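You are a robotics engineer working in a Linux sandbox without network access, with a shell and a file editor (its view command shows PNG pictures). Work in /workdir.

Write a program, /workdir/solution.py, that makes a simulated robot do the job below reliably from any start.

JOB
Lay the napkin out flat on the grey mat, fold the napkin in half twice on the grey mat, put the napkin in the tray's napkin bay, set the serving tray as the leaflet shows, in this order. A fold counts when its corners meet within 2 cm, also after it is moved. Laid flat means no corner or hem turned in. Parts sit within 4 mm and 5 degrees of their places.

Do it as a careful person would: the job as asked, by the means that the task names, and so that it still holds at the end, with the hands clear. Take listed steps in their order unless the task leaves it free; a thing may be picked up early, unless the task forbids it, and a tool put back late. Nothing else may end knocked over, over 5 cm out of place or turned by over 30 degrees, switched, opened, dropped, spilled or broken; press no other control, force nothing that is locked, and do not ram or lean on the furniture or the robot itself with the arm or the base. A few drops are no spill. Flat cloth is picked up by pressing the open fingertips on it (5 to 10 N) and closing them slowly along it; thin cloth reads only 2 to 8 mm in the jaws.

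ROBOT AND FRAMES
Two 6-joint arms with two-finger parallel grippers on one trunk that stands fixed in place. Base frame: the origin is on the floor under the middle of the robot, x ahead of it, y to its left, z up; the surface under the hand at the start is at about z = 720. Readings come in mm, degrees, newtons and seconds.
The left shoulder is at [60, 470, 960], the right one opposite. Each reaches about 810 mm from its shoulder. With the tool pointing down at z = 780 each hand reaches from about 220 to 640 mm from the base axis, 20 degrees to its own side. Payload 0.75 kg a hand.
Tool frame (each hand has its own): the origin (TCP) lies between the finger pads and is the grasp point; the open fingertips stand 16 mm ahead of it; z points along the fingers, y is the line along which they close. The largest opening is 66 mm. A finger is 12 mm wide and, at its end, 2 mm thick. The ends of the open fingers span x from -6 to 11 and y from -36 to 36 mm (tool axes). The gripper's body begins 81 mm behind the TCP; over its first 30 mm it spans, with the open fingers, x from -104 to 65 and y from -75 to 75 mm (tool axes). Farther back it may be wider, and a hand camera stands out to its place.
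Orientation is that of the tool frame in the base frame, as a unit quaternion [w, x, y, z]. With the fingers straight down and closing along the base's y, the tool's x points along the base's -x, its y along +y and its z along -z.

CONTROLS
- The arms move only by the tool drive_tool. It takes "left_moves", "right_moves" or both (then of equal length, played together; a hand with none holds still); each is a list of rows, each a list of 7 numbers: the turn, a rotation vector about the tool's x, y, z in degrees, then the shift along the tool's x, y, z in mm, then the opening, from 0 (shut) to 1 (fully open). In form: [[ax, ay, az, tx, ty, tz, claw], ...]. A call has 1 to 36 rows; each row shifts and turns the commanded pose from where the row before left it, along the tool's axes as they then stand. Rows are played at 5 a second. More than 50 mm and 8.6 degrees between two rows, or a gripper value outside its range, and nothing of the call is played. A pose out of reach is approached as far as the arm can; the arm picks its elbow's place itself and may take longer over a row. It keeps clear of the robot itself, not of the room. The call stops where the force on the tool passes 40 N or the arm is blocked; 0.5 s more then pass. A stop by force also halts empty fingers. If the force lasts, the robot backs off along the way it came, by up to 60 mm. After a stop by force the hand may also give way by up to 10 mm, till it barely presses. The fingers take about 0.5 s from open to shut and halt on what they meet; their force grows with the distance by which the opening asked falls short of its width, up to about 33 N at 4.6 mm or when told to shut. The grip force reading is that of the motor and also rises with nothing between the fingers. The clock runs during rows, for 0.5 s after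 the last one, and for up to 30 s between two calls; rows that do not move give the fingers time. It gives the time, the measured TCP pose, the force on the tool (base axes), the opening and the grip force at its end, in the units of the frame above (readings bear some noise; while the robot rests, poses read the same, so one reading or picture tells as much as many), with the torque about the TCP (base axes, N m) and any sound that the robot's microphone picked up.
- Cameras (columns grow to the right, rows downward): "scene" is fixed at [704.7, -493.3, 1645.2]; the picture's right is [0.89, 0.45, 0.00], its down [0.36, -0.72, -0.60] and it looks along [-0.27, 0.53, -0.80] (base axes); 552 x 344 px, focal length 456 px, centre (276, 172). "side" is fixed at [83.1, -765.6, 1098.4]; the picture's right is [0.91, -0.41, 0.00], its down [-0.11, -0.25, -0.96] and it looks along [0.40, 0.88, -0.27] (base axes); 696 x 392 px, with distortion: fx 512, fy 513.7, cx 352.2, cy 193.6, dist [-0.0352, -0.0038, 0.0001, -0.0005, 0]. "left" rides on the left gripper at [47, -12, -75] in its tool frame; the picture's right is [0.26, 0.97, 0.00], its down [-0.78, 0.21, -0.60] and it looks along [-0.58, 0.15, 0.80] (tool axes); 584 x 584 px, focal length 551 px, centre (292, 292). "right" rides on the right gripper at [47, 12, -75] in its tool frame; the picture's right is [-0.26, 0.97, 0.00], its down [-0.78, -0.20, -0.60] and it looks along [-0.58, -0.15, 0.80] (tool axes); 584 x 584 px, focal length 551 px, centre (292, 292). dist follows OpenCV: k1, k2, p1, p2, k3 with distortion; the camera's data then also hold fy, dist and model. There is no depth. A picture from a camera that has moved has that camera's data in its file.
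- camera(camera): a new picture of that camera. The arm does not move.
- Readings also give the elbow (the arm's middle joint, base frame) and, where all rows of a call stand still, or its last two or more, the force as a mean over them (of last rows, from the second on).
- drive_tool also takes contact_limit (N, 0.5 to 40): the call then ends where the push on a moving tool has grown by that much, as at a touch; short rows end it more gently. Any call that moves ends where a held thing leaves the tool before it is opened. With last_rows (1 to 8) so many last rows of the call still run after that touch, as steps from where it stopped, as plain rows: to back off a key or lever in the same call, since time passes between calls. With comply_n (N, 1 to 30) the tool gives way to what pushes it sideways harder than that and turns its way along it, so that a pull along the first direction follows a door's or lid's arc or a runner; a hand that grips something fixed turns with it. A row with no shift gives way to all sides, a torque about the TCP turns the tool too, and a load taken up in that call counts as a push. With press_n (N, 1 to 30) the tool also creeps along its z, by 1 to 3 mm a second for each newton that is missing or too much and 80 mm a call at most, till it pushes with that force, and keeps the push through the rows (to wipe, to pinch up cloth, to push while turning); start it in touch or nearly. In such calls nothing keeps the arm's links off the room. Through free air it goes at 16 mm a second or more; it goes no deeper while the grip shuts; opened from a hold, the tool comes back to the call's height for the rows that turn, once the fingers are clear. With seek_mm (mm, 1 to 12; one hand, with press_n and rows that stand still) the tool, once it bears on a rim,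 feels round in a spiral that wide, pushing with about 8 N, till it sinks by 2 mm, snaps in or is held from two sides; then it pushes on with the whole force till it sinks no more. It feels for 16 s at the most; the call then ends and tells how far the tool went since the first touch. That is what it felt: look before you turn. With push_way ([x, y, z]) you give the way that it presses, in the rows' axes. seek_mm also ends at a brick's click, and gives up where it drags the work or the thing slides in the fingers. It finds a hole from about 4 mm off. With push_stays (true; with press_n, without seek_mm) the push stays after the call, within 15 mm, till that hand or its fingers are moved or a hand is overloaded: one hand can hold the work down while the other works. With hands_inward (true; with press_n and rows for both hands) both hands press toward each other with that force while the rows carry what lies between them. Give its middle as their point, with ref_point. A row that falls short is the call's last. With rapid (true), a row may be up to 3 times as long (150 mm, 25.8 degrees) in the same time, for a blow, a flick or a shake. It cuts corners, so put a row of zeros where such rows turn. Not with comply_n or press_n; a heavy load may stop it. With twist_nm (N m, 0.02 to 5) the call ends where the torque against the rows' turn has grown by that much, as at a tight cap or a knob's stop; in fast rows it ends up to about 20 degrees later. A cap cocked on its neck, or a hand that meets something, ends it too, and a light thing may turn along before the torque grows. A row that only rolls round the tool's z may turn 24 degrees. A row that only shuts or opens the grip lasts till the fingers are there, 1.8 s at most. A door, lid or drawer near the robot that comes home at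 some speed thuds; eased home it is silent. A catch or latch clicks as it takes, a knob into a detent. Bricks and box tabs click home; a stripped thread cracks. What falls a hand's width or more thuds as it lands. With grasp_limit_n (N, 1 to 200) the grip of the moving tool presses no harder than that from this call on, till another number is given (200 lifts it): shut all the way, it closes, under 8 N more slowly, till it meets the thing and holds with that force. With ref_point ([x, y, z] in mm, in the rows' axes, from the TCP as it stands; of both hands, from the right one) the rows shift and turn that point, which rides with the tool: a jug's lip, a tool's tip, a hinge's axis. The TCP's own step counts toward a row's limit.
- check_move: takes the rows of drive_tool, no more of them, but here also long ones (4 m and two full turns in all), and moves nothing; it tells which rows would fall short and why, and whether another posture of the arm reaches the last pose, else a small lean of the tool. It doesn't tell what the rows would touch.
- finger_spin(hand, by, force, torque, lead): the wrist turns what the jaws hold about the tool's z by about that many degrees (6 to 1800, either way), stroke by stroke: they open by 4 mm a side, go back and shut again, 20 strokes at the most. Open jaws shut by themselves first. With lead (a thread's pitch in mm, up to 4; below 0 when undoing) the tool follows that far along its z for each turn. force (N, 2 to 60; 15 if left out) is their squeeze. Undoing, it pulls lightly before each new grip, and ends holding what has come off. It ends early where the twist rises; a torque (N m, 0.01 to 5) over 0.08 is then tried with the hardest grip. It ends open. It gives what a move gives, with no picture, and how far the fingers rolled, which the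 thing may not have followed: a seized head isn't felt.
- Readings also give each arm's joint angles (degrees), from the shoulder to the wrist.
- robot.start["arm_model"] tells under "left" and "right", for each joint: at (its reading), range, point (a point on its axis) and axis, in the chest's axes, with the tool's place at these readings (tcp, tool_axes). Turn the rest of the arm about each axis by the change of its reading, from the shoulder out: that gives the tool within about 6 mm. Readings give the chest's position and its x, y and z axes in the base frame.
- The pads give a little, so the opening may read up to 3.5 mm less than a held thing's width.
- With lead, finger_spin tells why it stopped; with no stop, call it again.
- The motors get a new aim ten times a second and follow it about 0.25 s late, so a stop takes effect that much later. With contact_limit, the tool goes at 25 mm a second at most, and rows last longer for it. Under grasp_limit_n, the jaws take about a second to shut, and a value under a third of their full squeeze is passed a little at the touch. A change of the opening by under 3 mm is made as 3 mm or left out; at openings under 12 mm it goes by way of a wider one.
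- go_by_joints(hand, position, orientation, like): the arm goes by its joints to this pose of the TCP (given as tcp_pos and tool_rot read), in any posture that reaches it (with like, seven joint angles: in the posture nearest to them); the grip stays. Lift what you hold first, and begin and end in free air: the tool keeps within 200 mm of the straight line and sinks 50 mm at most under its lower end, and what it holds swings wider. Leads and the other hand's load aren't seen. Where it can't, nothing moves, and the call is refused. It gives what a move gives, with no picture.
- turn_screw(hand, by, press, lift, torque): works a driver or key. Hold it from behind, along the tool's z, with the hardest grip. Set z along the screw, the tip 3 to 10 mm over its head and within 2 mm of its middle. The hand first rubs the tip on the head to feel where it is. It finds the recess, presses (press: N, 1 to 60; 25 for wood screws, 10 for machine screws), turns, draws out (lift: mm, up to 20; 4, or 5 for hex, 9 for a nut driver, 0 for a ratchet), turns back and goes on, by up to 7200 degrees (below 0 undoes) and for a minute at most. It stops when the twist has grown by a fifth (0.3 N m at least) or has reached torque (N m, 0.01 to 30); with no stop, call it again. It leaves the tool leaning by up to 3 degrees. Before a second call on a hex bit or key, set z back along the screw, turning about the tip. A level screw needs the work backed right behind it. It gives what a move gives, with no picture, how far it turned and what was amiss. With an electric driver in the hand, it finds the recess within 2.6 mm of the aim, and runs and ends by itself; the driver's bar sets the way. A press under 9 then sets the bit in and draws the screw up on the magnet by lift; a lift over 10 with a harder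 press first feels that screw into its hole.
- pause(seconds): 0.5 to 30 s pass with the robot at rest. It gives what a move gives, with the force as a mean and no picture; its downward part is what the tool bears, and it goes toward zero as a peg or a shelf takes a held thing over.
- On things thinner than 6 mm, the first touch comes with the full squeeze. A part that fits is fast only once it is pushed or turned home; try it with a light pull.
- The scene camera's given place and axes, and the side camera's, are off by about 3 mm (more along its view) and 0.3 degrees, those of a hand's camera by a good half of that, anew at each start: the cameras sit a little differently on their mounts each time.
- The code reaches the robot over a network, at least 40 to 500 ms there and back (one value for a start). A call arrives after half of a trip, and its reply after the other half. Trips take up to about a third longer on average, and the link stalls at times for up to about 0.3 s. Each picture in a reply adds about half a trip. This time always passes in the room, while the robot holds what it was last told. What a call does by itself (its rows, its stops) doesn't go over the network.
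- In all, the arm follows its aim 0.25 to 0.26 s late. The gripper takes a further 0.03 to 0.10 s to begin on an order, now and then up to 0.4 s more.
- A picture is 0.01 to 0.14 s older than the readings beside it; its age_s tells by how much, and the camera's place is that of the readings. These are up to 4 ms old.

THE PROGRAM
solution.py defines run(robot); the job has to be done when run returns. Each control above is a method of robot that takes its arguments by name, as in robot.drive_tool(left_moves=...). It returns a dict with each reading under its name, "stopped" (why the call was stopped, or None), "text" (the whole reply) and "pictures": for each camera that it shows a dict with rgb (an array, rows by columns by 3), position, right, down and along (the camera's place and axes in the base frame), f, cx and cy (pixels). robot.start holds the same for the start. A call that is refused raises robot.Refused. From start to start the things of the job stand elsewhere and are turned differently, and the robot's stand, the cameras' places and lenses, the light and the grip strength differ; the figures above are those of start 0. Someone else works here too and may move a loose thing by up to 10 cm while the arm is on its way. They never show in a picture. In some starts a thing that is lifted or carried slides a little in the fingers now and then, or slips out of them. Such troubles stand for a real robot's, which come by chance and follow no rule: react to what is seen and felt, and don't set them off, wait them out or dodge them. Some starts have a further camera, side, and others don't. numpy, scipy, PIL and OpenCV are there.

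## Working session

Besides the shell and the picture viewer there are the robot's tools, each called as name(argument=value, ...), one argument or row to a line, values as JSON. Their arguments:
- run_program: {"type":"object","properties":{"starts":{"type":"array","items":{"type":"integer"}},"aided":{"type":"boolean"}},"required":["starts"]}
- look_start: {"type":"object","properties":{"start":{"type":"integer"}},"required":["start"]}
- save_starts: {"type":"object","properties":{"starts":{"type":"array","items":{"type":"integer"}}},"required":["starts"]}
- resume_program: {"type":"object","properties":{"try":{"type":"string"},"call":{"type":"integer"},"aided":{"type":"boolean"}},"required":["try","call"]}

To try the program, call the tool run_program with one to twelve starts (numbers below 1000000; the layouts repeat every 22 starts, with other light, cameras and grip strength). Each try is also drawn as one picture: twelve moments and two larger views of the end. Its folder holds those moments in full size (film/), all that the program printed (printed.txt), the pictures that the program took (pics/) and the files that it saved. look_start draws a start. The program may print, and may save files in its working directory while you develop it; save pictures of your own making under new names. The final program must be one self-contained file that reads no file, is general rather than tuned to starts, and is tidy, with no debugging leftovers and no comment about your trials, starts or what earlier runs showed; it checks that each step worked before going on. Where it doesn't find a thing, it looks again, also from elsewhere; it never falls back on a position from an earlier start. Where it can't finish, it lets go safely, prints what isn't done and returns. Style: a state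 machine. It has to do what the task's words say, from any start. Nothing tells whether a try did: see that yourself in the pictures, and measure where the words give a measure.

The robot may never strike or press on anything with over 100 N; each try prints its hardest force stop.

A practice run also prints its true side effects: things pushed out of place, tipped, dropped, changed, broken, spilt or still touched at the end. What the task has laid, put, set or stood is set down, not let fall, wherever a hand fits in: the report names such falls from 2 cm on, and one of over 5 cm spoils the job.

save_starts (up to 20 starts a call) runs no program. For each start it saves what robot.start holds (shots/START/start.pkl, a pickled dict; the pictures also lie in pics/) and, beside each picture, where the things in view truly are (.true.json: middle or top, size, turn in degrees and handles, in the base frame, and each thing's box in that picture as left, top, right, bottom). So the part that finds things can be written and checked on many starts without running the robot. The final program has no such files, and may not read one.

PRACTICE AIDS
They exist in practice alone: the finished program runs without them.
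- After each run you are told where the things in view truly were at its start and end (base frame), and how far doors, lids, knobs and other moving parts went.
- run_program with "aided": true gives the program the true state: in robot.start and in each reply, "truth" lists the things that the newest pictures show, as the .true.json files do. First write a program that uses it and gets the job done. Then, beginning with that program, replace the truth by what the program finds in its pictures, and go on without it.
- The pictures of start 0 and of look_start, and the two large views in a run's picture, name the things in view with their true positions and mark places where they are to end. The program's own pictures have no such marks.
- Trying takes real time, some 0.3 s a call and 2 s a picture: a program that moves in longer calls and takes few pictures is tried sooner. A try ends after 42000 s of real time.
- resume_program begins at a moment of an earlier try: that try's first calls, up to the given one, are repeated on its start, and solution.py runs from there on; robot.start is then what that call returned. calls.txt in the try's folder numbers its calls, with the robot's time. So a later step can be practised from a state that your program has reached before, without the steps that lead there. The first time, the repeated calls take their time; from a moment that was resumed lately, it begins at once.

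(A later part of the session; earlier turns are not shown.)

```bash
cd /workdir; cat src/a_core.py
```

```text
"""Lay out and fold a napkin, put it in the tray's bay and set the condiment tray.

Lengths are in mm and angles in degrees; places are in the robot's base frame.
"""
import warnings

import cv2
import numpy as np
from scipy import ndimage
from scipy.optimize import least_squares
from scipy.spatial.transform import Rotation

TABLE = 720.0
UP = np.array([0.0, 0.0, 1.0])


class Trouble(Exception):
    """A step did not work out."""


# ---------------------------------------------------------------- geometry

def turn(*vector):
    return Rotation.from_rotvec(np.ravel(vector), degrees=True).as_matrix()


def turn_vector(matrix):
    return Rotation.from_matrix(matrix).as_rotvec(degrees=True)


def turn_between(a, b):
    axis = np.cross(a, b)
    return turn(unit(axis) * np.degrees(np.arctan2(norm(axis), np.dot(a, b))))


def norm(v):
    return np.linalg.norm(v, axis=-1)


def unit(v):
    v = np.asarray(v, float)
    return v / np.maximum(norm(v), 1e-9)[..., None]


def heading(angle):
    return np.array([np.cos(np.radians(angle)), np.sin(np.radians(angle)), 0.0])


def bearing(v):
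    return np.degrees(np.arctan2(v[1], v[0]))


def wrap(angle, period=360.0):
    return (angle + period / 2) % period - period / 2


def at(p, z):
    return np.array([p[0], p[1], z], float)


def ease(t):
    return t * t * (3 - 2 * t)


# -------------------------------------------------------------------- arms

JAW = 66.0          # widest opening
TIP = 16.0          # the fingertips stand this far ahead of the TCP
ROLL = 168.0        # the wrist rolls this far either way
FINGERS_DOWN = np.diag([-1.0, 1.0, -1.0])
CAMERA_PLACE, CAMERA_SIGHT = np.array([47.0, -12.0, -75.0]), np.array([-0.58, 0.15, 0.80])


def facing(yaw, lean=0.0, side=0.0):
    """Tool axes with the fingers down and closing across yaw, then leaning toward it and to its left."""
    return turn(0, 0, yaw) @ turn(side, -lean, 0) @ FINGERS_DOWN


class Arm:
    """Kinematics of one arm, with the offsets between its motors and its links."""

    LINKS = np.array([[0, 0, 0], [60, 0, 300], [0, 0, 300], [0, 0, 0], [0, 0, 0], [0, 0, 200]], float)
    MOVING = [0, 1, 3, 4, 5, 6]
    GIVE = np.array([0, 1.75, 2.1, 0, 0, 0]) * 1e-4     # degrees for each N mm
    BENCH = np.array([208.0, 615.0, 836.0])     # a corner of the bench that the arms stand on
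    HAND = np.array([[-30, 0, -96, 44], [0, 0, -96, 38], [0, 0, -150, 14],
                     [0, 0, -200, 10], [0, 60, -96, 24], [0, -60, -96, 24]], float)  # balls round the hand: place in tool axes, radius

    def __init__(self, name, start):
        model = start["arm_model"][name]
        self.name, self.side = name, 1 if name == "left" else -1
        self.shoulder = np.array(model["point"][1]) + start["chest position"]
        s = model["axis"][0][2]
        self.axes = np.array([[0, 0, s], [0, 1, 0], [0, 1, 0], [0, 0, s], [0, 1, 0], [0, 0, s]], float)
        self.limits = np.array(model["range"])[self.MOVING]
        self.offsets = np.zeros(6)
        self.mount = np.zeros(6)
        self.lag, self.slack = np.zeros(6), np.zeros(6)
        self.read(start)
        self.command = self.read_pose
        self.opening = min(self.width, JAW)

    def read(self, reply):
        w, x, y, z = reply[self.name + "_tool_rot"]
        self.read_pose = (np.array(reply[self.name + "_tcp_pos"]), Rotation.from_quat([x, y, z, w]).as_matrix())
        self.joints = np.array(reply[self.name + "_joint angles"])[self.MOVING]
        self.width = reply[self.name + "_grip_width"]
        self.force = np.array(reply.get(self.name + "_mean force", reply[self.name + "_force"]))

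    def chain(self, q):
        """The tool's pose, and each joint's axis and place."""
        p, R, axes, places = self.shoulder, np.eye(3), [], []
        for axis, link, angle in zip(self.axes, self.LINKS, q):
            axes.append(R @ axis)
            places.append(p)
            R = R @ turn(axis * angle)
            p = p + R @ link
        return p, R, np.array(axes), np.array(places)

    def solve(self, p, R, near=np.zeros(6)):
        """Joint angles for a pose, elbow up and forearm rolled as in near; None if it is too far or too near."""
        wrist = p - R @ self.LINKS[5] - self.shoulder
        upper, fore, far = norm(self.LINKS[1]), norm(self.LINKS[2]), norm(wrist)
        if not 60 < far < upper + fore - 2:
            return None
        crank = np.degrees(np.arctan2(self.LINKS[1, 0], self.LINKS[1, 2]))
        lean = np.degrees(np.arctan2(norm(wrist[:2]), wrist[2])
                          - np.arccos((upper ** 2 + far ** 2 - fore ** 2) / (2 * upper * far)))
        bend = np.degrees(np.arccos((far ** 2 - upper ** 2 - fore ** 2) / (2 * upper * fore)))
        rest = (turn(0, 0, bearing(wrist)) @ turn(0, lean + bend, 0)).T @ R
        s = self.axes[0, 2]
        roll = s * near[3] + wrap(bearing(rest[:, 2]) - s * near[3], 180)
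        rest = turn(0, 0, -roll) @ rest
        pitch = np.degrees(np.arctan2(rest[0, 2], rest[2, 2]))
        spin = bearing((turn(0, -pitch, 0) @ rest)[:, 0])
        return np.array([s * bearing(wrist), lean - crank, bend + crank, s * roll, pitch, s * spin])

    def posture(self, p, R):
        """The joint angles for a pose close to the present one."""
        q = self.solve(p, R, self.joints)
        if q is None:
            raise Trouble(f"the {self.name} hand cannot reach {np.round(p)}")
        return q

    def reaches(self, p, R, spare=1.0):
        q, margin = self.solve(p, R), spare * np.array([2, 2, 2, 5, 5, 5])
        if q is None or not 23 + margin[2] < q[2] < 155 - margin[2]:
            return False
        hand = p + self.HAND[:, :3] @ R.T
        if np.any(norm(np.maximum(np.abs(hand) - self.BENCH, 0)) < self.HAND[:, 3] + 4 * spare) or p[0] < 190 and p[2] < 880:
            return False
        q = q - self.offsets
        return bool(np.all(q > self.limits[:, 0] + margin) and np.all(q < self.limits[:, 1] - margin))

    def line(self, first, p, R):
        """Joint angles that take the TCP straight from a posture to a pose, without swinging the wrist over."""
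        last = self.solve(p, R)
        if last is None:
            raise Trouble(f"the {self.name} hand cannot reach {np.round(p)}")
        ends = np.array([[*place, *self.stance(place, axes)] for place, axes in (self.chain(first)[:2], (p, R))])
        keys = np.linspace(*ends, 13)
        try:
            q = [first]
            for key in keys[1:-1]:
                q.append(self.solve(key[:3], self.nearest_attitude(key[:3], *key[3:], spare=0.0), q[-1]))
            q = np.array(q + [self.solve(p, R, q[-1])])
            steps = np.abs(np.diff(q[:, 3:], axis=0))
            if (steps.max() < 40 and np.abs(q[:, 3]).max() < 140 and np.abs(q[:, 5]).max() < 174
                    and steps[np.abs(q[1:, 4]) < 8, 0].sum() < 6):
                return q
        except Trouble:
            pass
        if abs(last[4]) < 3:
            last[3], last[5] = first[3], np.clip(last[3] + last[5] - first[3], -ROLL, ROLL)
        q = np.linspace(first, last, 13)
        share = np.concatenate([[0], np.cumsum(np.clip(np.abs(q[1:, 4] + q[:-1, 4]) / 2 - 6, 0.01, 15))])
        rolled = first[3] + (last[3] - first[3]) * share / share[-1]
        q[:, 3], q[:, 5] = rolled, np.clip(q[:, 5] + q[:, 3] - rolled, -174, 174)
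        for joints, key in zip(q[1:-1], keys[1:-1]):
            for _ in range(4):
                here, _, axes, places = self.chain(joints)
                step = np.linalg.lstsq(np.cross(axes[:3], here - places[:3]).T, key[:3] - here, rcond=0.05)[0]
                joints[:3] = np.clip(joints[:3] + np.clip(np.degrees(step), -15, 15), [-170, -100, 25], [170, 68, 153])
        return q

    def yielding(self, q, newtons):
        """How far beyond a posture the soft joints must be sent to press down that hard in it."""
        p, _, axes, places = self.chain(q)
        return (np.cross(p - places, -UP) * axes).sum(1) * self.GIVE * newtons

    def play(self, q):
        """How far friction holds each joint behind its aim; the shoulder's grows with its load."""
        return np.array([0.1, 0.07 + 0.0017 * norm((self.chain(q)[3][5] - self.shoulder)[:2]), 0.26, 0.1, 0.15, 0.1])

    def row(self, p, R, opening):
        """The row that moves the command on to a pose; slack keeps which way each joint was last pulled."""
        (last_p, last_R), self.command, self.opening = self.command, (p, R), opening
        before, after = self.solve(last_p, last_R, self.joints), self.solve(p, R, self.joints)
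        if before is not None and after is not None:
            self.slack = np.clip(self.slack + wrap(after - before) / self.play(after), -1, 1)
        return [float(v) for v in (*turn_vector(last_R.T @ R), *(last_R.T @ (p - last_p)), np.clip(opening / JAW, 0, 1))]

    def gauge(self):
        """Note how far the joints lag behind their aims; the hand must be free."""
        self.lag = self.posture(*self.command) - self.posture(*self.read_pose)

    def error(self, q, offsets=None):
        """The shift and turn that take a read pose to the true one."""
        p, R = self.chain(q)[:2]
        true_p, true_R = self.chain(q + (self.offsets if offsets is None else offsets))[:2]
        change = true_R @ R.T
        return true_p - change @ p, change

    @property
    def pose(self):
        shift, change = self.error(self.joints)
        return shift + change @ self.read_pose[0], change @ self.read_pose[1]

    @property
    def place(self):
        return self.pose[0]

    @property
    def tips(self):
        p, R = self.pose
        return p + R[:, 2] * TIP

    @property
    def holds(self):
        return self.opening == 0 and self.width > 0.25

    def azimuth(self, p):
        return bearing(np.asarray(p[:2]) - self.shoulder[:2])

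    def attitude(self, p, lean=0.0, roll=0.0, side=0.0):
        """Fingers down, rolled about themselves, then leaning away from the shoulder and to its left."""
        return facing(self.azimuth(p), lean, side) @ turn(0, 0, -roll)

    def stance(self, p, R):
        """The lean, roll and side that attitude() takes for this pose."""
        local = turn(0, 0, -self.azimuth(p)) @ R
        swing = turn_between(-UP, local[:, 2])
        side, back, _ = turn_vector(swing)
        return -back, bearing((swing.T @ local @ FINGERS_DOWN)[:, 0]), side

    def nearest_attitude(self, p, lean, roll, side=0.0, spare=1.0):
        """The attitude, with its lean changed as little as the arm's reach demands."""
        for change in sorted(range(-70, 71), key=abs):
            R = self.attitude(p, lean + change, roll, side)
            if self.reaches(p, R, spare):
                return R
        raise Trouble(f"the {self.name} hand cannot reach {np.round(p)}")

    def aim(self, p, lean=0.0, yaw=None, opening=None):
        """A stop for Body.go(); with the fingers down the camera looks toward yaw and they close across it."""
        return self.rolled(p, lean, 0.0 if yaw is None else np.clip(wrap(yaw - self.azimuth(p)), -ROLL, ROLL), opening)

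    def rolled(self, p, lean, roll, opening=None):
        p = np.asarray(p, float)
        return p, self.nearest_attitude(p, lean, roll), opening

    def handy(self, p, yaw):
        """Of yaw and its opposite, the one that rolls the wrist less."""
        return self.azimuth(p) + wrap(yaw - self.azimuth(p), 180)

    def poised(self, spot, R, opening=None):
        """A stop with the fingertips on a spot, leaning away from R as little as the reach demands."""
        out = np.cross(heading(self.azimuth(spot)), UP)
        for lean in sorted(range(-30, 61, 2), key=abs):
            axes = turn(out * lean) @ R
            if self.reaches(spot - axes[:, 2] * TIP, axes, 1.5):
                return spot - axes[:, 2] * TIP, axes, opening
        raise Trouble(f"the {self.name} hand cannot reach {np.round(spot)}")

    def standing(self, spot, yaw, lean=0.0):
        """Tool axes with both fingertips on a spot, closing across yaw and leaning as near to lean as may be."""
        for change in sorted(range(-44, 45, 2), key=abs):
            R = facing(yaw, lean + change)
            if all(self.reaches(spot - R[:, 2] * TIP + rise * UP, R, spare) for rise, spare in ((-24, 0), (0, 1.5), (50, 1.5))):
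                return R
        raise Trouble(f"the {self.name} hand cannot stand at {np.round(spot)}")

    def pointing(self, p, yaw, lean, opening=None):
        """A stop with the fingers as near to that yaw and lean as the reach allows."""
        ways = [(way, change) for way in np.linspace(yaw, self.azimuth(p), 6) for change in range(-30, 22, 3)]
        for way, change in sorted(ways, key=lambda option: abs(option[0] - yaw) + abs(option[1])):
            if self.reaches(p, facing(way, lean + change)):
                return p, facing(way, lean + change), opening
        raise Trouble(f"the {self.name} hand cannot reach {np.round(p)}")

    def within_reach(self, x, radius):
        """The spot on the table at that x and that far from the shoulder, toward the other arm."""
        across = np.sqrt(radius ** 2 - (x - self.shoulder[0]) ** 2)
        return np.array([x, self.shoulder[1] - self.side * across, TABLE])

    def overlooking(self, spot, height):
        """A stop from which the camera looks down at a spot, as steeply as the arm allows."""
        out = heading(self.azimuth(spot))
        ways = [(slant, share) for slant in range(0, 66, 3) for share in (1.0, 0.88, 0.76)]
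        for slant, share in sorted(ways, key=lambda way: way[0] - 200 * way[1]):
            stop = self.sighting(spot + height * share * (turn(np.cross(out, UP) * slant) @ UP), spot, bearing(out))
            if stop:
                return stop
        raise Trouble(f"the {self.name} camera cannot look at {np.round(spot)}")

    def sighting(self, eye, target, yaw=None):
        """A stop that puts the hand's camera at eye, looking at target; None if it is out of reach."""
        mirror = np.array([1, self.side, 1])
        way = unit(np.asarray(target, float) - eye)
        yaw = bearing(way) if yaw is None else yaw
        tilt = np.degrees(np.arctan2(way @ heading(yaw), -way[2]))
        R = facing(yaw, tilt - 36)
        R = turn_between(R @ (CAMERA_SIGHT * mirror), way) @ R
        p = eye - R @ (CAMERA_PLACE * mirror)
        return (p, R, JAW) if self.reaches(p, R) else None


# ---------------------------------------------------------------- pictures

FINGER_SHAPES = ([[0, 118], [135, 105], [132, 195], [0, 435]],
                 [[445, 245], [472, 192], [584, 255], [584, 584], [505, 584]])


class View:
    """A picture with its camera; a hand camera's place follows the arm's calibration."""

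    def __init__(self, name, picture, arm=None):
        self.name, self.arm, self.rgb = name, arm, np.asarray(picture["rgb"])
        self.focal = np.array([picture["f"], picture.get("fy", picture["f"])])
        self.centre = np.array([picture["cx"], picture["cy"]])
        self.bulge = np.array(picture.get("dist", [0.0, 0.0]))[:2]
< truncated lines 332-346 >
...self, points):
        """Pixel indices of points; those behind the camera land far outside."""
        c = (np.asarray(points, float) - self.eye) @ self.axes
        x = np.where(c[..., 2:] > 1, c[..., :2] / np.maximum(c[..., 2:], 1), 50.0)
        r2 = np.minimum((x ** 2).sum(-1, keepdims=True), 1.5)
        return x * (1 + self.bulge[0] * r2 + self.bulge[1] * r2 ** 2) * self.focal + self.centre - 0.5

    def own_rays(self, pixels):
        x = seen = (np.asarray(pixels, float) + 0.5 - self.centre) / self.focal
        for _ in range(4):
            r2 = (x ** 2).sum(-1, keepdims=True)
            x = seen / (1 + self.bulge[0] * r2 + self.bulge[1] * r2 ** 2)
        return unit(np.concatenate([x, np.ones_like(x[..., :1])], -1))

    def on_level(self, pixels, z):
        rays = self.own_rays(pixels) @ self.axes.T
        return self.eye + rays * ((z - self.eye[2]) / np.minimum(rays[..., 2:], -1e-3))

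    def shows(self, image, points):
        """What an image of this view holds at a grid of points; NaN where they are not seen."""
        image = image.astype(np.float32)
        image[self.free() == 0] = np.nan
        return cv2.remap(image, self.project(points).astype(np.float32), None, cv2.INTER_LINEAR,
                         borderValue=(np.nan,) * 3)

    def free(self):
        """The part of the picture that the open fingers leave free."""
        mask = np.ones(self.rgb.shape[:2], np.uint8)
        if self.arm:
            for shape in FINGER_SHAPES:
                cv2.fillPoly(mask, [np.array(shape)], 0)
            mask = cv2.erode(mask if self.name == "left" else mask[:, ::-1].copy(), np.ones((11, 11), np.uint8))
        return mask


# ------------------------------------------------------------------ motion

class Body:
    """Both arms and the cameras, moved in true poses."""

    ROW_MM, ROW_DEGREES, ROWS = 46.0, 7.9, 36

    def __init__(self, robot):
        self.robot = robot
        self.left, self.right = Arm("left", robot.start), Arm("right", robot.start)
        self.arms = (self.left, self.right)

    def other(self, arm):
        return self.right if arm is self.left else self.left

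    def take(self, reply):
        for arm in self.arms:
            arm.read(reply)
        return reply

    def view(self, camera):
        arm = camera if isinstance(camera, Arm) else None
        name = arm.name if arm else camera
        return View(name, self.robot.camera(camera=name)["pictures"][name], arm)

    def wait(self, seconds):
        self.take(self.robot.pause(seconds=seconds))

    def drive(self, aims, **options):
        """Play rows through the aims, {arm: [(place, axes, opening), ...]} as the motors read them.

        Returns why they were cut short, or None.
        """
        count = len(next(iter(aims.values())))
        for first in range(0, count, self.ROWS):
            moves = {arm.name + "_moves": [arm.row(*pose) for pose in poses[first:first + self.ROWS]] for arm, poses in aims.items()}
            reply = self.take(self.robot.drive_tool(**moves, **options))
            stopped = reply["stopped"] or next((key for key in reply if "out of reach" in key), None)
            if stopped:
                for arm in aims:
                    arm.command, arm.slack = arm.read_pose, np.zeros(6)
                return stopped
        return None

    def follow(self, curves, speed=200.0, **options):
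        """Move along curves, {arm: t -> (joint angles, opening)} with t from 0 to 1, at up to speed mm/s."""
        gaps = {}
        for arm, curve in curves.items():
            p, R = arm.chain(curve(0)[0] - arm.offsets)[:2]
            gaps[arm] = arm.command[0] - p, turn_vector(arm.command[1] @ R.T)

        def aims_at(arm, times):
            for t in times:
                q, opening = curves[arm](t)
                p, R = arm.chain(q - arm.offsets)[:2]
                left = max(0.0, 1 - 4 * t)
                yield p + gaps[arm][0] * left, turn(gaps[arm][1] * left) @ R, opening

        fine = np.linspace(0, 1, 61)
        effort = np.zeros(len(fine) - 1)
        for arm, curve in curves.items():
            poses = list(aims_at(arm, fine))
            effort = np.maximum(effort, np.abs(np.diff([curve(t)[0] for t in fine], axis=0)).max(1) / 14)
            effort = np.maximum(effort, [max(norm(b[0] - a[0]) / min(speed / 5, self.ROW_MM),
                                             norm(turn_vector(a[1].T @ b[1])) / self.ROW_DEGREES)
                                         for a, b in zip(poses, poses[1:])])
        done = np.concatenate([[0], np.cumsum(effort + 1e-6)])
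        ramp = 2 if done[-1] > 2 else 0
        for count in range(int(np.ceil(done[-1])) + ramp, 400):
            steps = np.minimum(np.minimum(np.arange(count) + 1, count - np.arange(count)), ramp + 1)
            times = np.interp(np.cumsum(steps) / steps.sum() * done[-1], done, fine)
            aims = {arm: list(aims_at(arm, times)) for arm in curves}
            if all(norm(b[0] - a[0]) < 49.5 and norm(turn_vector(a[1].T @ b[1])) < 8.5
                   for arm, poses in aims.items() for a, b in zip([arm.command] + poses, poses)):
                return self.drive(aims, **options)
        raise Trouble("no smooth way was found for the arm")

    def route(self, arm, *stops):
        """A curve from here through stops (place, axes, opening); None keeps a value."""
        joints, openings = [arm.joints + arm.offsets], [arm.opening]
        for p, R, opening in stops:
            if R is None:
                R = arm.nearest_attitude(p, *arm.stance(*arm.chain(joints[-1])[:2]))
            joints += list(arm.line(joints[-1], p, R)[1:])
            openings.append(openings[-1] if opening is None else opening)
        table = np.column_stack([joints, np.interp(np.linspace(0, 1, len(joints)), np.linspace(0, 1, len(openings)), openings)])

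        def curve(t):
            row = np.array([np.interp(t, np.linspace(0, 1, len(table)), column) for column in table.T])
            return row[:6], row[6]
        return curve

    def move(self, stops, **options):
        """Take arms through their stops, {arm: [stop, ...]}; a way that falls short is taken up again."""
        for _ in range(3):
            stopped = self.follow({arm: self.route(arm, *way) for arm, way in stops.items()}, **options)
            if not stopped:
                return
            if "out of reach" not in stopped:
                raise Trouble(stopped)
            stops = {arm: way[-1:] for arm, way in stops.items()}
        raise Trouble("an arm did not get where it was sent")

    def go(self, arm, *stops, **options):
        self.move({arm: stops}, **options)

    def go_both(self, left_stops, right_stops, **options):
        self.move({self.left: left_stops, self.right: right_stops}, **options)

    def grip(self, arm, opening, rows=1, **options):
        return self.drive({arm: [(*arm.command, w) for w in np.linspace(arm.opening, opening, rows + 1)[1:]]},
                          **options)

    def play_joints(self, arm, aims):
        """Send the motors through (joint angles, opening), in as many rows as that takes."""
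        poses = [(*arm.command, arm.opening)]
        for q, opening in aims:
            (last_p, last_R, last_opening), (p, R) = poses[-1], arm.chain(q - arm.offsets)[:2]
            twist = turn_vector(R @ last_R.T)
            for share in np.linspace(0, 1, 2 + int(max(norm(p - last_p) / self.ROW_MM, norm(twist) / self.ROW_DEGREES)))[1:]:
                poses.append((last_p + (p - last_p) * share, turn(twist * share) @ last_R, last_opening + (opening - last_opening) * share))
        return self.drive({arm: poses[1:]})

    def sweep(self, arm, stops):
        """Swing the hand briskly through stops, a row to each."""
        aims = [(*arm.chain(arm.posture(p, R) - arm.offsets)[:2], arm.opening) for p, R, _ in stops]
        stopped = self.drive({arm: aims}, rapid=True)
        if stopped:
            raise Trouble(stopped)

    def trace(self, arm, poses, newtons=0.0):
        """Take a free hand exactly through poses (place, axes): each joint is sent ahead by its play, the way it turns."""
        arm.gauge()
        last, pulled, aims = arm.solve(*arm.pose, arm.joints), arm.slack, []
        play = arm.play(last)
        sag = arm.lag - play * pulled
        for p, R in poses:
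            q = arm.posture(p, R)
            moved = np.abs(q - last) > 0.12
            pulled, last = np.where(moved, np.sign(q - last), pulled), np.where(moved, q, last)
            arm.lag = sag + play * pulled
            aims.append((q + arm.yielding(q, newtons) + arm.lag, arm.opening))
        return self.play_joints(arm, aims)

    def settle(self, arm, p, R=None, within=1.5, tries=3):
        """Work off what the soft joints lag behind a pose."""
        for _ in range(tries):
            here, axes = arm.pose
            twist = np.zeros(3) if R is None else turn_vector(R @ axes.T)
            if norm(p - here) < within and norm(twist) < within / 2:
                break
            step = (p - here) * min(1.0, 20 / max(norm(p - here), 1e-6))
            if self.drive({arm: [(arm.command[0] + step, turn(np.clip(twist, -3, 3)) @ arm.command[1], arm.opening)]}):
                break

    def bear(self, arm, poses, newtons):
        """Press the fingertips down through poses (place of the tips, axes, opening)."""
        postures = [(arm.posture(tips - R[:, 2] * TIP, R), opening) for tips, R, opening in poses]
        return self.play_joints(arm, [(q + arm.yielding(q, newtons) + arm.lag, opening) for q, opening in postures])

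    def touch(self, arm, spot, R, opening, within=2.0):
        """Set the fingertips down on a spot; returns the spot at the height at which they met it."""
        over, miss = spot - R[:, 2] * TIP, np.zeros(3)
        self.go(arm, (over + 50 * UP, R, opening), (over + 20 * UP, R, opening), speed=160)
        for tries_left in (2, 1, 0):
            for height in (14, 7):
                self.settle(arm, over + height * UP - miss, R, within=1.0, tries=1)
            if arm.tips[2] > spot[2] + 11:
                self.settle(arm, over + 7 * UP - miss, R, within=1.0, tries=1)
            arm.gauge()
            self.bear(arm, [(spot - miss + UP * z, R, opening) for z in (3, 0, 0)], 2)
            for _ in range(4):
                height = arm.tips[2]
                self.bear(arm, [(at(spot - miss, height), R, opening)], 4)
                if height - arm.tips[2] < 1.2:
                    break
            off = at(arm.tips - spot, 0)
            if not tries_left or abs(off @ R[:, 1]) < within and norm(off) < 2.5 * within:
                return at(spot - miss, arm.tips[2])
            miss = miss + 0.6 * off
            self.go(arm, (over + 30 * UP, R, opening))

    def lower(self, arm, poses):
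        """Lower what the hand holds exactly along poses (place, axes), pressing lightly on what it meets."""
        first, R = poses[0]
        self.go(arm, (first + 17 * UP, R, None), speed=80)
        self.trace(arm, [(first + rise * UP, R) for rise in (13, 10)])
        log('      over', arm.place - first - 10 * UP)  #D
        self.trace(arm, [(first + rise * UP, R) for rise in (6, 3)] + poses, 1.5)
        log('      down', arm.place - poses[-1][0], arm.force)  #D

    def push(self, arm, pushes):
        """Push straight down with growing force, and ease off."""
        tips, R = arm.tips, arm.pose[1]
        for newtons in pushes:
            self.bear(arm, [(at(tips, arm.tips[2] - 1), R, arm.opening)] * 2, newtons)
            log('      push', newtons, arm.tips - tips, arm.force)  #D
        self.bear(arm, [(at(tips, arm.tips[2]), R, arm.opening)], 0)

    def pinch(self, arm, spot, R, opening, newtons=5.0, within=2.0, ridge=None):
        """Gather flat cloth between the fingertips; two layers are first pushed up into a ridge that wide."""
        spot = self.touch(arm, spot, R, JAW if ridge else opening, within)
        if ridge:
            self.bear(arm, [(spot, R, width) for width in [JAW, *np.linspace(JAW, ridge, 10)]], newtons)
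            hop = ((6, ridge), (12, ridge), (12, ridge), (12, opening), (12, opening), (6, opening))
            self.bear(arm, [(spot + UP * rise, R, width) for rise, width in hop], 0)
            nap('ridge')  #D
            self.bear(arm, [(spot, R, opening)] * 2, newtons)
        widths = [opening, *np.linspace(opening, 0, 2 + int(opening / 5))]
        for _ in range(3):
            if not self.bear(arm, [(spot, R, width) for width in widths], newtons):
                break
            widths = np.linspace(arm.width, 0, 2 + int(arm.width / 5))
        for side in (1, -1, 1, -1) if ridge else ():
            if arm.width < 5:
                break
            # The ridge's flat top props the jaws apart until it is rocked over.
            log('   pinch w', arm.width, 'F jam')  #D
            rocked = [turn(R[:, 0] * side * angle) @ R for angle in (6, 12, 18, 24, 28, 28, 22, 15, 8, 0)]
            self.bear(arm, [(spot + 2 * UP, axes, 15 if k < 4 else 0) for k, axes in enumerate(rocked)], 2)
            log('   pinch w', arm.width, 'F rocked')  #D
            self.bear(arm, [(spot, R, width) for width in (4, 0, 0)], newtons)
        log('   pinch', spot, 'tips', arm.tips - spot, 'w', arm.width, 'F', arm.force)  #D
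        if not arm.holds:
            self.let_go(arm)
            raise Trouble("the fingers gathered no cloth")

    def slide(self, arm, spot, goal, yaw, turned=0.0):
        """Press the open fingertips on cloth and take it along to the goal, on an arc if it is to turn."""
        way, shares = at(goal - spot, 0), ease(np.linspace(0, 1, 4 + int(max(norm(goal - spot) / 18, abs(turned) / 3.5))))
        first, last = arm.standing(spot, yaw - turned / 2), arm.standing(goal, yaw + turned / 2)
        spot = self.touch(arm, spot, first, 40, within=6)
        chords = shares * np.sinc(shares * turned / 360) / np.sinc(turned / 360)
        self.bear(arm, [(spot + turn(0, 0, (t - 1) * turned / 2) @ way * chord, turn(turn_vector(last @ first.T) * t) @ first, 40)
                        for t, chord in zip(shares, chords)], 6)
        self.go(arm, (arm.place + 60 * UP, None, None))

    def smooth_out(self, arm, way):
        """Set pinched cloth down that way on, and stroke it flat with the opening fingers."""
        tips, R = arm.tips, arm.pose[1]
        spot, arm.lag = at(tips + way, TABLE), np.zeros(6)
        self.go(arm, (spot - way * 0.4 + 12 * UP - R[:, 2] * TIP, R, None), speed=80)
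        self.bear(arm, [(spot, R, 0)], 1)
        self.bear(arm, [(spot, R, opening) for opening in (0, 14, 28, 42)], 3)
        self.go(arm, (arm.place + 90 * UP, None, None))

    def let_go(self, arm, back=(0, 0, 0)):
        """Open a little, so that the fingers take no cloth along, and rise."""
        self.grip(arm, 24, 2)
        self.go(arm, (arm.place + back + 20 * UP, None, None), (arm.place + back + 90 * UP, None, JAW), speed=140)
```

```bash
cd /workdir; cat src/f_cloth.py
```

```text
# ------------------------------------------------------ handling the napkin

CLOTH = TABLE + 1       # where the fingertips meet flat cloth


class NapkinSteps:
    """The states that take the napkin from a heap to the tray's bay. Each returns the next one."""

    def look_down(self, spot, height=500.0, level=CLOTH, beyond=-np.inf, wide=False):
        """See the lying napkin from above: all of it that lies to the left of beyond."""
        arm, spot, views = self.left, at(spot, TABLE), []
        spots = [spot + heading(arm.azimuth(spot) + side) * 100 for side in (-90, 90)] if wide else [spot]
        while len(views) < len(spots):
            self.body.go(arm, arm.overlooking(spots[len(views)], height), speed=230)
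            _D.tag = 'down'  #D
            views.append(self.body.view(arm))
            if len(views) == len(spots):
                napkin = Lying(views, level)
                hidden = napkin.hidden[napkin.hidden[:, 1] > beyond]
                if len(hidden) > 4 and len(views) < 6:
                    spots.append(at(hidden[np.argmax(norm(hidden[:, None] - spots).min(1))], TABLE))
        self.napkin_place = napkin.frame.middle
        nap('   seen', False); log('   views', len(views), 'share', round(napkin.share, 2), 'size', napkin.frame.size, 'yaw', round(napkin.frame.yaw, 1), 'at', napkin.frame.middle[:2])  #D
        return napkin

    def look_round(self, arm, grip, level, distance):
        """See the lower end of the hanging napkin from three sides."""
        target = at(grip, level)
        stops = {angle: arm.sighting(target - heading(arm.azimuth(target) + angle) * distance, target)
                 for angle in range(-80, 81, 5)}
        stops = {angle: stop for angle, stop in stops.items() if stop and (90 if level > 1000 else 240) < stop[0][0] < 560}
        if not stops:
            raise Trouble("the hanging napkin cannot be looked at")
        least, most = min(stops) + 40, max(stops) - 40
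        middle = np.clip(0, least, most) if least < most else (least + most) / 2
        views = []
        for angle in (middle - 40, middle, middle + 40):
            self.body.go(arm, stops[min(stops, key=lambda other: abs(other - angle))], speed=240)
            _D.tag = 'round!'  #D
            views.append(self.body.view(arm))
        hanging = Hanging(views, grip)
        nap('   hang', False); log('   grip', grip, 'tip', hanging.tip, hanging.sure)  #D
        return hanging

    def rest(self, arm):
        return arm.aim((260, 300 * arm.side, 1050), 30, opening=JAW)

    def lift_napkin(self):
        """Pinch the napkin where it sticks out farthest, which is at a corner or near one."""
        body, left = self.body, self.left
        body.go(self.right, self.rest(self.right), speed=230)
        napkin = self.look_down(self.napkin_place, 420, BAY_FLOOR + 3)
        spots, middle = napkin.points[napkin.depth(napkin.points) > 16], napkin.points.mean(0)
        awkward = ((self.bay.margin(spots) < 32) & (self.tray.margin(spots) > -40) | (spots[:, 0] < 250)
                   | (norm((spots - left.shoulder)[:, :2]) > 660) | (norm(spots - self.missed) < 40))
        scores = (norm(spots - middle) if self.wanted is None else -norm(spots - self.wanted)) - 1000 * awkward
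        spot = spots[scores.argmax()]
        if napkin.share > 0.6:
            # Held a little beside a corner, the napkin hangs with its side corners apart.
            spot = spots[np.argmax(scores - 1000 * (norm(spots - spot) < O('beside', 25)))]
        floor = BAY_FLOOR if self.bay.margin(spot) > 0 else TRAY_TOP if self.tray.margin(spot) > 0 else TABLE
        spot = self.missed = at(spot, floor + 1)
        body.pinch(left, spot, left.standing(spot, left.handy(spot, bearing(spot - middle))), 40, within=5)
        self.missed, self.wanted = np.zeros(3), None
        body.go(left, left.aim(at(spot, TABLE + 120), 15), left.aim(at(middle, TABLE + 450), 60))
        self.napkin_place = np.array([360.0, 100.0, TABLE])
        return "take_hem"

    def hands(self):
        """The hand that holds the napkin, and the other one."""
        for arm in self.body.arms:
            if arm.holds:
                return arm, self.body.other(arm)
        raise Trouble("the napkin slipped from the hand")

    def pass_tip(self):
        """Let the napkin hang from one hand, and take its lowest tip, a corner, with the other."""
        body = self.body
        holder, taker = self.hands()
        side = holder.side
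        high = np.array([320.0, 130.0 * side, 1400.0 if holder is self.left else 1560.0])
        body.move({holder: [holder.aim(high, 80)], taker: [self.rest(taker)]})
        hanging = self.look_round(taker, holder.place, 1100, 340)
        if not (1050 < hanging.tip[2] < 1150 and hanging.sure):
            body.go(holder, holder.aim(at(high, min(1570, high[2] + 1100 - hanging.tip[2])), 80))
            hanging = self.look_round(taker, holder.place, 1110, 340)
        spot = hanging.tip + np.clip(hanging.section(15)[0] - hanging.tip, -8, 15) * [0.7, 0.7, 1]
        half = hanging.section(27)[1]
        R = min((taker.nearest_attitude(spot - 25 * UP, 155, roll) for roll in (0, -30, 30, -55, 55)),
                key=lambda axes: max(abs(axes[:, 1] @ half), 12))
        log('   half', half, 'across', round(abs(R[:, 1] @ half)))  #D
        self.close_on(taker, spot - R[:, 2] * 3, R, R[:, 2] * 60 + 10 * UP)
        length, low, high = holder.place[2] - taker.place[2], taker.place, np.array([340.0, 40.0 * side, 1410.0])
        body.move({holder: [holder.aim(low + length * np.array([0, 0.65 * side, 0.4]), 60),
                            holder.aim(high + length * np.array([0, 0.6 * side, -0.55]), 50)],
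                   taker: [taker.aim(low + [0, -20 * side, 40], 110), taker.aim(high, 90)]})
        body.grip(holder, JAW)
        body.go(holder, holder.aim(holder.place + [-30, 100 * side, -60], 50))
        return "take_hem"

    def close_on(self, arm, grip, R, way):
        """Come along a way to hanging cloth and close on it."""
        lean, roll, side = arm.stance(grip, R)
        before = (grip - way, R if arm.reaches(grip - way, R) else arm.nearest_attitude(grip - way, lean, roll, side), JAW)
        self.body.go(arm, before)
        _D.tag = 'near!'; self.body.view(arm)  #D
        self.body.go(arm, (grip - unit(way) * 6, R, JAW), speed=120)
        self.body.settle(arm, grip, within=3)
        _D.tag = 'at!'; self.body.view(arm)  #D
        self.body.grip(arm, 0, 2)
        show(arm, '   closed')  #D
        if not arm.holds:
            self.body.go(arm, before)
            raise Trouble("the fingers missed the hanging napkin")

    def take_hem(self):
        """With one corner in the left hand, take a hem close to the opposite corner, where it hangs singly."""
        left, right = self.left, self.right
        if self.hands()[0] is right:
            return "pass_tip"
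        self.body.go(left, left.aim((340, 40, 1460), 90))
        try:
            hanging = self.look_round(right, left.place, 980, 290)
        except Trouble:
            return "pass_tip"
        if left.place[2] - hanging.tip[2] < 1.17 * NAPKIN:
            return "pass_tip"
        middle, half = hanging.section(48)
        options = []
        for hem in (middle + half, middle - half):
            for off in range(-40, 41, 10):
                for lean in (115, 100, 85, 70):
                    yaw = bearing(middle - hem) + off
                    R = facing(yaw, lean)
                    grip = hanging.tip + (hem - hanging.tip) * O('hem_r', 0.5) + R[:, 2] * 4
                    if right.reaches(grip, R) and right.reaches(grip - R[:, 2] * 70, R):
                        awkward = max(0, abs(wrap(yaw - right.azimuth(grip) - 10)) - 30)
                        options.append((abs(off) + 0.5 * (115 - lean) + 0.6 * awkward, grip, R))
        if not options:
            raise Trouble("no hem of the hanging napkin is within reach")
        _, grip, R = min(options, key=lambda option: option[0])
        log('   section', middle, half, 'grip', grip, 'yaw', round(bearing(R[:, 2])))  #D
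        self.close_on(right, grip, R, R[:, 2] * 70)
        return "lay_double"

    def lay_double(self):
        """Lay the napkin down doubled on a slant, which leaves a neighbour of the right hand's corner bare."""
        body, left, right = self.body, self.left, self.right
        chord = min(norm(left.place - right.place), 456)
        radius = 765 + np.clip(0.75 * (self.mat.middle[1] - 520), -120, 0)
        low = np.array([330.0, 20.0, 1020.0])
        lefts = [left.aim(low + (chord - 15) * unit([0.1, 0.4, 0.9]), 80),
                 left.aim(low + [0, 40, 10] + (chord - 15) * unit([0.2, 0.9, 0.5]), 50, -50)]
        rights = [right.rolled(low, 130, -80), right.rolled(low + [0, 40, 10], 110, -90)]
        for azimuth, height, slack in ((72, 315, 8), (68.5, 265, 8), (61, 140, 8), (57, 45, 36)):
            way = heading(azimuth)
            lefts.append(left.aim(at(right.shoulder + way * (radius + chord - slack), TABLE + height), 0, azimuth - 180))
            rights.append(right.rolled(at(right.shoulder + way * radius, TABLE + max(height, 180)), 70, -90))
        body.go_both(lefts[:3], rights[:3], speed=170)
        body.wait(0.5)
        nap('hung')  #D
        body.go_both(lefts[3:], rights[3:], speed=130)
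        if not left.holds or not right.holds:
            raise Trouble("the napkin slipped from a hand")
        self.bare_side = bearing(left.tips - right.tips) + 118
        body.grip(left, JAW, 2)
        body.go(left, left.aim(left.place + [0, 30, 120]))
        return "take_neighbour"

    def take_neighbour(self):
        body, left, right = self.body, self.left, self.right
        napkin = self.look_down(right.tips + heading(self.bare_side - 63) * 240, 400, beyond=np.inf)
        corner, hems, cut = napkin.corner(self.bare_side)
        held, free = sorted(hems, key=lambda hem: -hem @ unit(right.tips - corner))
        log('   corner', corner, 'cut', round(cut), 'apart', round(norm(corner - right.tips)), 'held', round(bearing(held)), round(bearing(right.tips - corner)))  #D
        spot = corner + free * 33 + held * 14
        if (cut > 26.5 or not 0.55 < norm(corner - right.tips) / NAPKIN < 1.1 or self.tray.margin(spot) > -32
                or held @ unit(at(right.tips - corner, 0)) < 0.9):
            self.wanted = corner + heading(self.bare_side - 30) * 150
            raise Trouble("no neighbouring corner lies bare")
        try:
            body.pinch(left, spot, left.standing(spot, bearing(held)), 40, within=4)
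        except Trouble:
            spot = spot + free * 8 + held * 6
            body.pinch(left, spot, left.standing(spot, bearing(held)), 50, within=4)
        body.go(left, left.aim(left.place + 80 * UP + 20 * held, 0, bearing(held)), speed=120)
        return "lay_flat"

    def lay_flat(self):
        """Hold the napkin up by two neighbouring corners and draw it down toward the robot."""
        body, left, right = self.body, self.left, self.right
        far = right.within_reach(min(620, self.mat.middle[0] + 130), 768) + 390 * UP
        near = right.within_reach(300, 690) + 80 * UP
        back = unit(at(far - near, 0))
        across = np.cross(UP, back)

        def pair(p, lean, roll, drop=0.0):
            return left.aim(p + across * 335 - drop * UP, 0, bearing(-across)), right.rolled(p, lean, roll)

        high = pair(far + 10 * UP, 70, -165)
        body.go_both([left.aim((520, 450, 1080), 0, -100), high[0]], [right.rolled((500, 120, 1100), 70, -130), high[1]], speed=170)
        body.wait(1.5)
        nap('curtain')  #D
        body.go_both(*zip(pair(far - back * 30 - 8 * UP, 70, -165), pair(far - back * 190 - 165 * UP, 60, -160),
                          pair(near, 45, O('roll_e', -150), 25)), speed=150)
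        nap('laid')  #D
        if not left.holds or not right.holds:
            raise Trouble("the napkin slipped from a hand")
        body.grip(right, 30, 2)
        body.go(right, (right.place - right.pose[1][:, 2] * 90, right.pose[1], None))
        body.smooth_out(left, back * 14)
        body.go(right, self.rest(right), speed=230)
        self.napkin_place = near + (back + across) * NAPKIN / 2
        return "spread"

    def clear_edge(self):
        """From this y on, the mat is clear of the tray."""
        return max(self.mat.corners[:, 1].min(), self.tray.corners[:, 1].max() + 10)

    def clearance(self, outline):
        """How far an outline keeps inside the mat and off the tray."""
        return np.minimum(self.mat.margin(outline), -self.tray.margin(outline)).min(-1)

    def pull(self, napkin, way, turned=0.0, moved=0.0):
        """Slide the lying napkin that way by its leading edge; taken off its middle line, it turns as it trails."""
        way, middle = at(way, 0), napkin.points.mean(0) + moved
        spots = napkin.points[napkin.depth(napkin.points) > 30] + moved
        far = np.maximum(*[norm((spots + end - self.left.shoulder)[:, :2]) for end in (0, way)])
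        spots = spots[(self.tray.margin(spots) < -45) & (self.tray.margin(spots + way) < -45) & (far < 640)
                      & (spots[:, 0] + min(way[0], 0) > 235)]
        if not len(spots):
            raise Trouble("the napkin cannot be slid from where it lies")
        lead = heading(bearing(way) - turned)
        spot = spots[np.argmax((spots - middle) @ lead - 2 * norm(np.cross(spots - middle, lead)))]
        swing = (1 - np.exp(-norm(way) / 300)) * wrap(bearing(way) - bearing(spot - middle))
        goal = middle + way + turn(0, 0, swing) @ (spot - middle)
        log('   pull', spot, goal - spot, 'swing', round(swing))  #D
        self.body.slide(self.left, spot, goal, self.left.azimuth((spot + goal) / 2))
        self.napkin_place = napkin.frame.middle + moved + way

    def centre_on_mat(self, napkin, size):
        """Slide the napkin, which should have that size, clear onto the mat and about square to it."""
        frame = napkin.frame
        outline = Frame((0, 0), 0.6 * frame.yaw, size).outline * [1, 1, 0]
        middles = np.array([self.mat.place(x, y) for x in range(-140, 100, 6) for y in range(-140, 140, 6)])
        middles = middles[middles[:, 0] + outline[:, 0].min() > 235]
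        scores = np.minimum(self.clearance(middles[:, None] + outline), 28) - middles[:, :2] @ [0.06, 0.03]
        self.pull(napkin, middles[scores.argmax()] - frame.middle, np.clip(-1.3 * frame.yaw, -25, 25))

    def spread(self):
        """Slide the napkin onto the mat, and away from any corner that lies tucked under."""
        tugs = stretches = 0
        for _ in range(12):
            napkin = self.look_down(self.napkin_place, wide=True)
            if napkin.share < 0.7:
                raise Trouble("the napkin does not lie open")
            if self.clearance(napkin.outline) < 6:
                self.centre_on_mat(napkin, (NAPKIN, NAPKIN))
                continue
            corners = napkin.corners()
            lacks = NAPKIN - norm(corners - np.roll(corners, 1, 0))
            cuts = np.array([napkin.corner(napkin.frame.yaw + angle)[2] for angle in (-135, -45, 45, 135)])
            log('   sides', NAPKIN - lacks, 'cuts', np.round(cuts))  #D
            short, long = sorted(corners[2:] - corners[:2], key=norm)
            log('   diagonals', norm(short), norm(long))  #D
            if cuts.max() < 14 and norm(long) - norm(short) > 8 and stretches < 2:
                # Ripples shorten one diagonal; they are drawn out from both of its ends.
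                stretches, way = stretches + 1, unit(short) * 50
                self.pull(napkin, way)
                self.pull(napkin, -way, moved=way)
                continue
            if napkin.share > 0.94 and cuts.max() < 14 and lacks.max() < 12:
                self.flat = napkin
                return "hand_over_hem"
            tugs += 1
            if tugs > 3:
                break
            worst = corners[np.argmax(cuts + np.maximum(lacks, np.roll(lacks, -1)).clip(0))]
            self.pull(napkin, unit(napkin.frame.middle - worst) * 80)
        raise Trouble("the napkin does not lie flat")

    def pinch_middle(self, spot, yaw, lean, opening, **options):
        """Pinch the napkin on its middle line, which runs between two stripes, along yaw and close by the spot."""
        body, left = self.body, self.left
        R = left.standing(spot, yaw, lean)
        body.go(left, (spot - R[:, 2] * TIP + 50 * UP, R, JAW), speed=180)
        _D.tag = 'line!'  #D
        line = stripe_border(body.view(left), spot + UP, heading(yaw + 90)) - UP
        log('   line off', round((line - spot) @ heading(yaw + 90), 1))  #D
        body.pinch(left, line + heading(yaw + 90) * O('bias', 0), R, opening, within=O('within', 1.5), **options)
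        nap('pinched')  #D
        return line

    def hand_over_hem(self):
        """Pinch the middle of the right hem and give it, doubled, to the right hand."""
        body, left, right, corners = self.body, self.left, self.right, self.flat.corners()
        hem = corners[:2].mean(0)
        crease = self.crease = unit(corners[2:].mean(0) - hem)
        yaw = bearing(crease)
        spot = self.pinch_middle(hem + crease * 14, yaw - 180, 15, 40)
        meeting = next(p for p in spot - np.outer(range(4, 500, 2), crease) if norm((p - right.shoulder)[:2]) < 766)
        raised, R = at(meeting, TABLE + 215), left.pose[1]
        grip, level, _ = right.pointing(raised - 22 * UP, yaw, 76)
        body.go_both([left.poised(at(spot, TABLE + 108), R), left.poised(at(spot, TABLE + 215), R),
                      left.poised(raised, facing(yaw - 180, 35))],
                     [(grip - level[:, 2] * gap, level, JAW) for gap in (170, 140, 100)], speed=110)
        body.settle(left, raised - left.pose[1][:, 2] * TIP, tries=1)
        nap('offered')  #D
        self.close_on(right, left.tips - 20 * UP - level[:, 2] * 3, level, level[:, 2] * 85)
        body.grip(left, 40, 2)
        body.go(left, (left.place + crease * 40 + 60 * UP, None, JAW))
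        return "pinch_hem"

    def pinch_hem(self):
        """Pinch the middle of the left hem too."""
        right = self.right
        napkin = self.look_down(right.tips + self.crease * 250, beyond=right.tips[1] + 220)
        far, near = (napkin.corner(bearing(self.crease) + angle)[0] for angle in (-40, 40))
        along, spot = unit(far - near), (far + near) / 2
        crease = np.cross(UP, along)
        log('   corners', far, near, round(norm(far - near)))  #D
        if abs(norm(far - near) - NAPKIN) > 80:
            raise Trouble("the left hem does not lie open")
        hem = napkin.outline[np.abs((napkin.outline - spot) @ along) < 18]
        self.pinch_middle(spot + crease * (np.percentile((hem - spot) @ crease, 85) - 16), bearing(crease), 0, 40)
        return "fold_first"

    def fold_first(self):
        """Lift the napkin by the line between the hands and draw it down taut, so that the halves lie on each other."""
        body, left, right = self.body, self.left, self.right
        far, near = right.within_reach(575, 762), right.within_reach(338, 712)
        way, span, rise = unit(near - far), NAPKIN - 55, 10
        crease = np.cross(way, UP)
        R = turn(0, 0, wrap(bearing(crease) - bearing(left.pose[1][:, 1]) + 90, 180)) @ left.pose[1]

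        def pair(share, height):
            grip = at(far + (near - far) * share, TABLE + height)
            lean = np.interp(height, (34, 56, 80), (50, 60, 72))
            ahead = span + TIP * np.sin(np.radians(lean))
            return left.poised(grip + crease * ahead + rise * UP, R), right.pointing(grip, bearing(crease), lean)

        level = right.tips + unit(at(left.tips - right.tips, 0)) * span + rise * UP
        body.go(left, left.poised(level, left.pose[1]), speed=130)
        body.go_both([left.poised(at(level, TABLE + 205 + rise), left.pose[1]), pair(0.0, 205)[0]],
                     [right.pointing(at(right.place, TABLE + 205), bearing(self.crease), 72), pair(0.0, 205)[1]], speed=130)
        body.wait(1.0)
        nap('hang'); log('   span', round(norm(left.tips - right.tips)), round(span), left.force, right.force, left.width, right.width)  #D
        body.go_both(*zip(*[pair(*key) for key in ((0.05, 165), (0.25, 140), (0.55, 110), (0.8, 70), (1.0, 36))]), speed=100)
        nap('laid')  #D
        if not left.holds or not right.holds:
            raise Trouble("the napkin slipped from a hand")
        body.grip(right, 30, 2)
        body.go(right, (right.place - right.pose[1][:, 2] * 70 + 30 * UP, right.pose[1], None), speed=150)
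        body.go(right, self.rest(right), speed=230)
        nap('free')  #D
        body.go(left, left.poised(at(left.tips + way * 20, TABLE + 16), left.pose[1]), speed=80)
        body.let_go(left, way * 15)
        self.napkin_place, self.napkin_yaw = near + crease * NAPKIN / 2 - way * NAPKIN / 4, bearing(-way)
        return "settle_strip"

    def look_at_folded(self, size):
        """See the folded napkin, whose frame has its x axis pointing away from the last fold, and check its size."""
        napkin = self.look_down(self.napkin_place, 480, wide=size[1] > 300)
        frame = napkin.align(self.napkin_yaw)
        self.napkin_yaw = frame.yaw
        if np.abs(frame.size - size).max() > 40:
            raise Trouble("the fold is not straight")
        return napkin

    def settle_strip(self):
        """Slide the folded strip wholly onto the mat."""
        for _ in range(3):
            napkin = self.look_at_folded((NAPKIN / 2, NAPKIN))
            if self.clearance(napkin.outline) > 6:
                nap('strip', False)  #D
                return "turn_strip"
            self.centre_on_mat(napkin, napkin.frame.size + [80, 0])
        raise Trouble("the folded strip does not lie on the mat")

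    def swing(self, frame, angle, goal):
        """Turn the folded napkin by drawing one end round: that end which brings it nearest to the goal."""
        options = []
        for side in range(4):
            out, reach = heading(frame.yaw + 90 * side), frame.size[side % 2] / 2 - 34
            spot, lever = frame.middle + out * reach, reach + frame.size @ frame.size / 12 / reach
            for ahead in (0.3, 0.6, 1.0) if frame.size[side % 2] > 0.8 * frame.size.max() else ():
                pivot = spot - lever * (out - np.sign(angle) * ahead * np.cross(UP, out))
                end, middle = (pivot + turn(0, 0, angle) @ (p - pivot) for p in (spot, frame.middle))
                outline = Frame(middle, frame.yaw + angle, frame.size).outline
                worst = min(self.clearance(outline), 10) + sum(min(p[0] - 270, 640 - norm((p - self.left.shoulder)[:2]), 0) for p in (spot, end))
                options.append((norm(middle - goal) - 6 * worst - 30 * ahead, spot, end, middle))
        _, spot, end, self.napkin_place = min(options, key=lambda option: option[0])
        log('   swing', round(angle), spot, end, 'to', self.napkin_place)  #D
        self.body.slide(self.left, spot, end, self.left.azimuth((spot + end) / 2), angle)
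        self.napkin_yaw = frame.yaw + angle

    def turn_strip(self):
        """Turn and slide the strip until it points at the tray, with room to be folded toward it."""
        goal = np.array([max(self.mat.corners[:, 0].min() + 150, 420), self.clear_edge() + 285, TABLE])
        for _ in range(6):
            napkin = self.look_at_folded((NAPKIN / 2, NAPKIN))
            frame = napkin.frame
            log('   yaw', round(frame.yaw), 'goal', goal)  #D
            if abs(frame.yaw) > 12:
                self.swing(frame, -frame.yaw, goal)
            elif np.any(np.abs(frame.own(goal)) > (45, 20)):
                self.pull(napkin, goal - frame.middle)
            else:
                self.strip = napkin
                return "fold_second"
        raise Trouble("the strip cannot be turned")

    def fold_second(self):
        """Pinch the strip's middle and carry it over the near half, which turns over under the far one."""
        body, left, corners = self.body, self.left, self.strip.corners()
        way = unit(corners[:2].sum(0) - corners[2:].sum(0))
        yaw = bearing(way) + 90
        rel('start', way)  #D
        spot = self.pinch_middle(corners.mean(0) + heading(yaw) * O('off', 0), yaw, 0, JAW, newtons=12, ridge=26)
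        rel('pinched', way)  #D

        def stops(*keys):
            return [left.poised(at(spot + way * run, TABLE + height), facing(yaw, 0, pitch)) for run, height, pitch in keys]

        top = O('top', (130, 140, 150))[start_no() % 3]
        body.go(left, *stops((-40, 80, 0), (-140, top, 0)), speed=100)
        nap('top'); rel('top', way); log('   tips', left.tips - spot, top)  #D
        body.sweep(left, stops((0, top, 0), (120, top - 15, 10), (180, 85, 25)))
        nap('swept'); rel('swept', way)  #D
        body.go(left, *stops((215, 45, 38), (235, 14, 40)), speed=100)
        nap('laid2')  #D
        if not left.holds:
            raise Trouble("the napkin slipped from the hand")
        body.let_go(left, way * 15)
        self.napkin_place, self.napkin_yaw = spot + way * 175, bearing(-way)
        return "check_square"

    def check_square(self):
        napkin = self.square = self.look_at_folded((NAPKIN / 2, NAPKIN / 2))
        nap('square', False); rel('end', -heading(self.napkin_yaw)); peek(self, napkin.frame)  #D
        if max(gaps()) > 26: return "lift_napkin"  #D
        return "stow"

    def stow(self):
        """Take the folded napkin by its fold and draw it over the tray's rim into the bay, as far as the hand reaches."""
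        body, frame, bay = self.body, self.square.frame, self.bay
        spot = frame.place(16 - frame.size[0] / 2, 0, CLOTH)
        arm, aside = self.left, bay.own(frame.middle)[0]
        if bay.margin(spot) > 0:
            arm, spot = self.nearest_arm(bay.place(0, -80)), at(spot, BAY_FLOOR + 1)
        body.go(body.other(arm), self.rest(body.other(arm)), speed=230)
        body.pinch(arm, spot, arm.standing(spot, frame.yaw - 90), 56, 2, within=4)
        nap('pinched3')  #D
        keys = np.array([(0.2, 135, 75), (-0.4, 55, 75), (-0.4, -30, 50), (0, -86, 22)]) * [aside, 1, 1]
        way = [bay.place(x, y, TABLE + height) for a, b in zip(keys, keys[1:]) for x, y, height in np.linspace(a, b, 4)[1:]]
        way = [p for p in way[:-1] if bay.own(p)[1] < bay.own(spot)[1]] + way[-1:]
        way = [p for p in way if norm((p - arm.shoulder)[:2]) < 675]
        way = [at(spot, TABLE + 50), *way[:-1], at(way[-1], TABLE + 22)]
        body.go(arm, *[arm.poised(p, facing(bay.yaw)) for p in way], speed=70)
        nap('in')  #D
        body.let_go(arm)
        self.napkin_place, self.napkin_yaw = way[-1] + heading(bay.yaw + 90) * 85, bay.yaw + 90
        return "check_bay"

    def check_bay(self):
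        napkin = self.square = self.look_down(self.napkin_place, 400, BAY_FLOOR + 4)
        napkin.align(self.napkin_yaw)
        nap('stowed', False); rel('bay', -heading(self.napkin_yaw)); log('   bay margin', self.bay.margin(napkin.outline).min(), self.bay.own(napkin.frame.middle))  #D
        if self.bay.margin(napkin.outline).min() < 0 and not O('loop', 0):
            return "stow"
        if O('loop', 0): return "lift_napkin"  #D
        return "find_parts"
```

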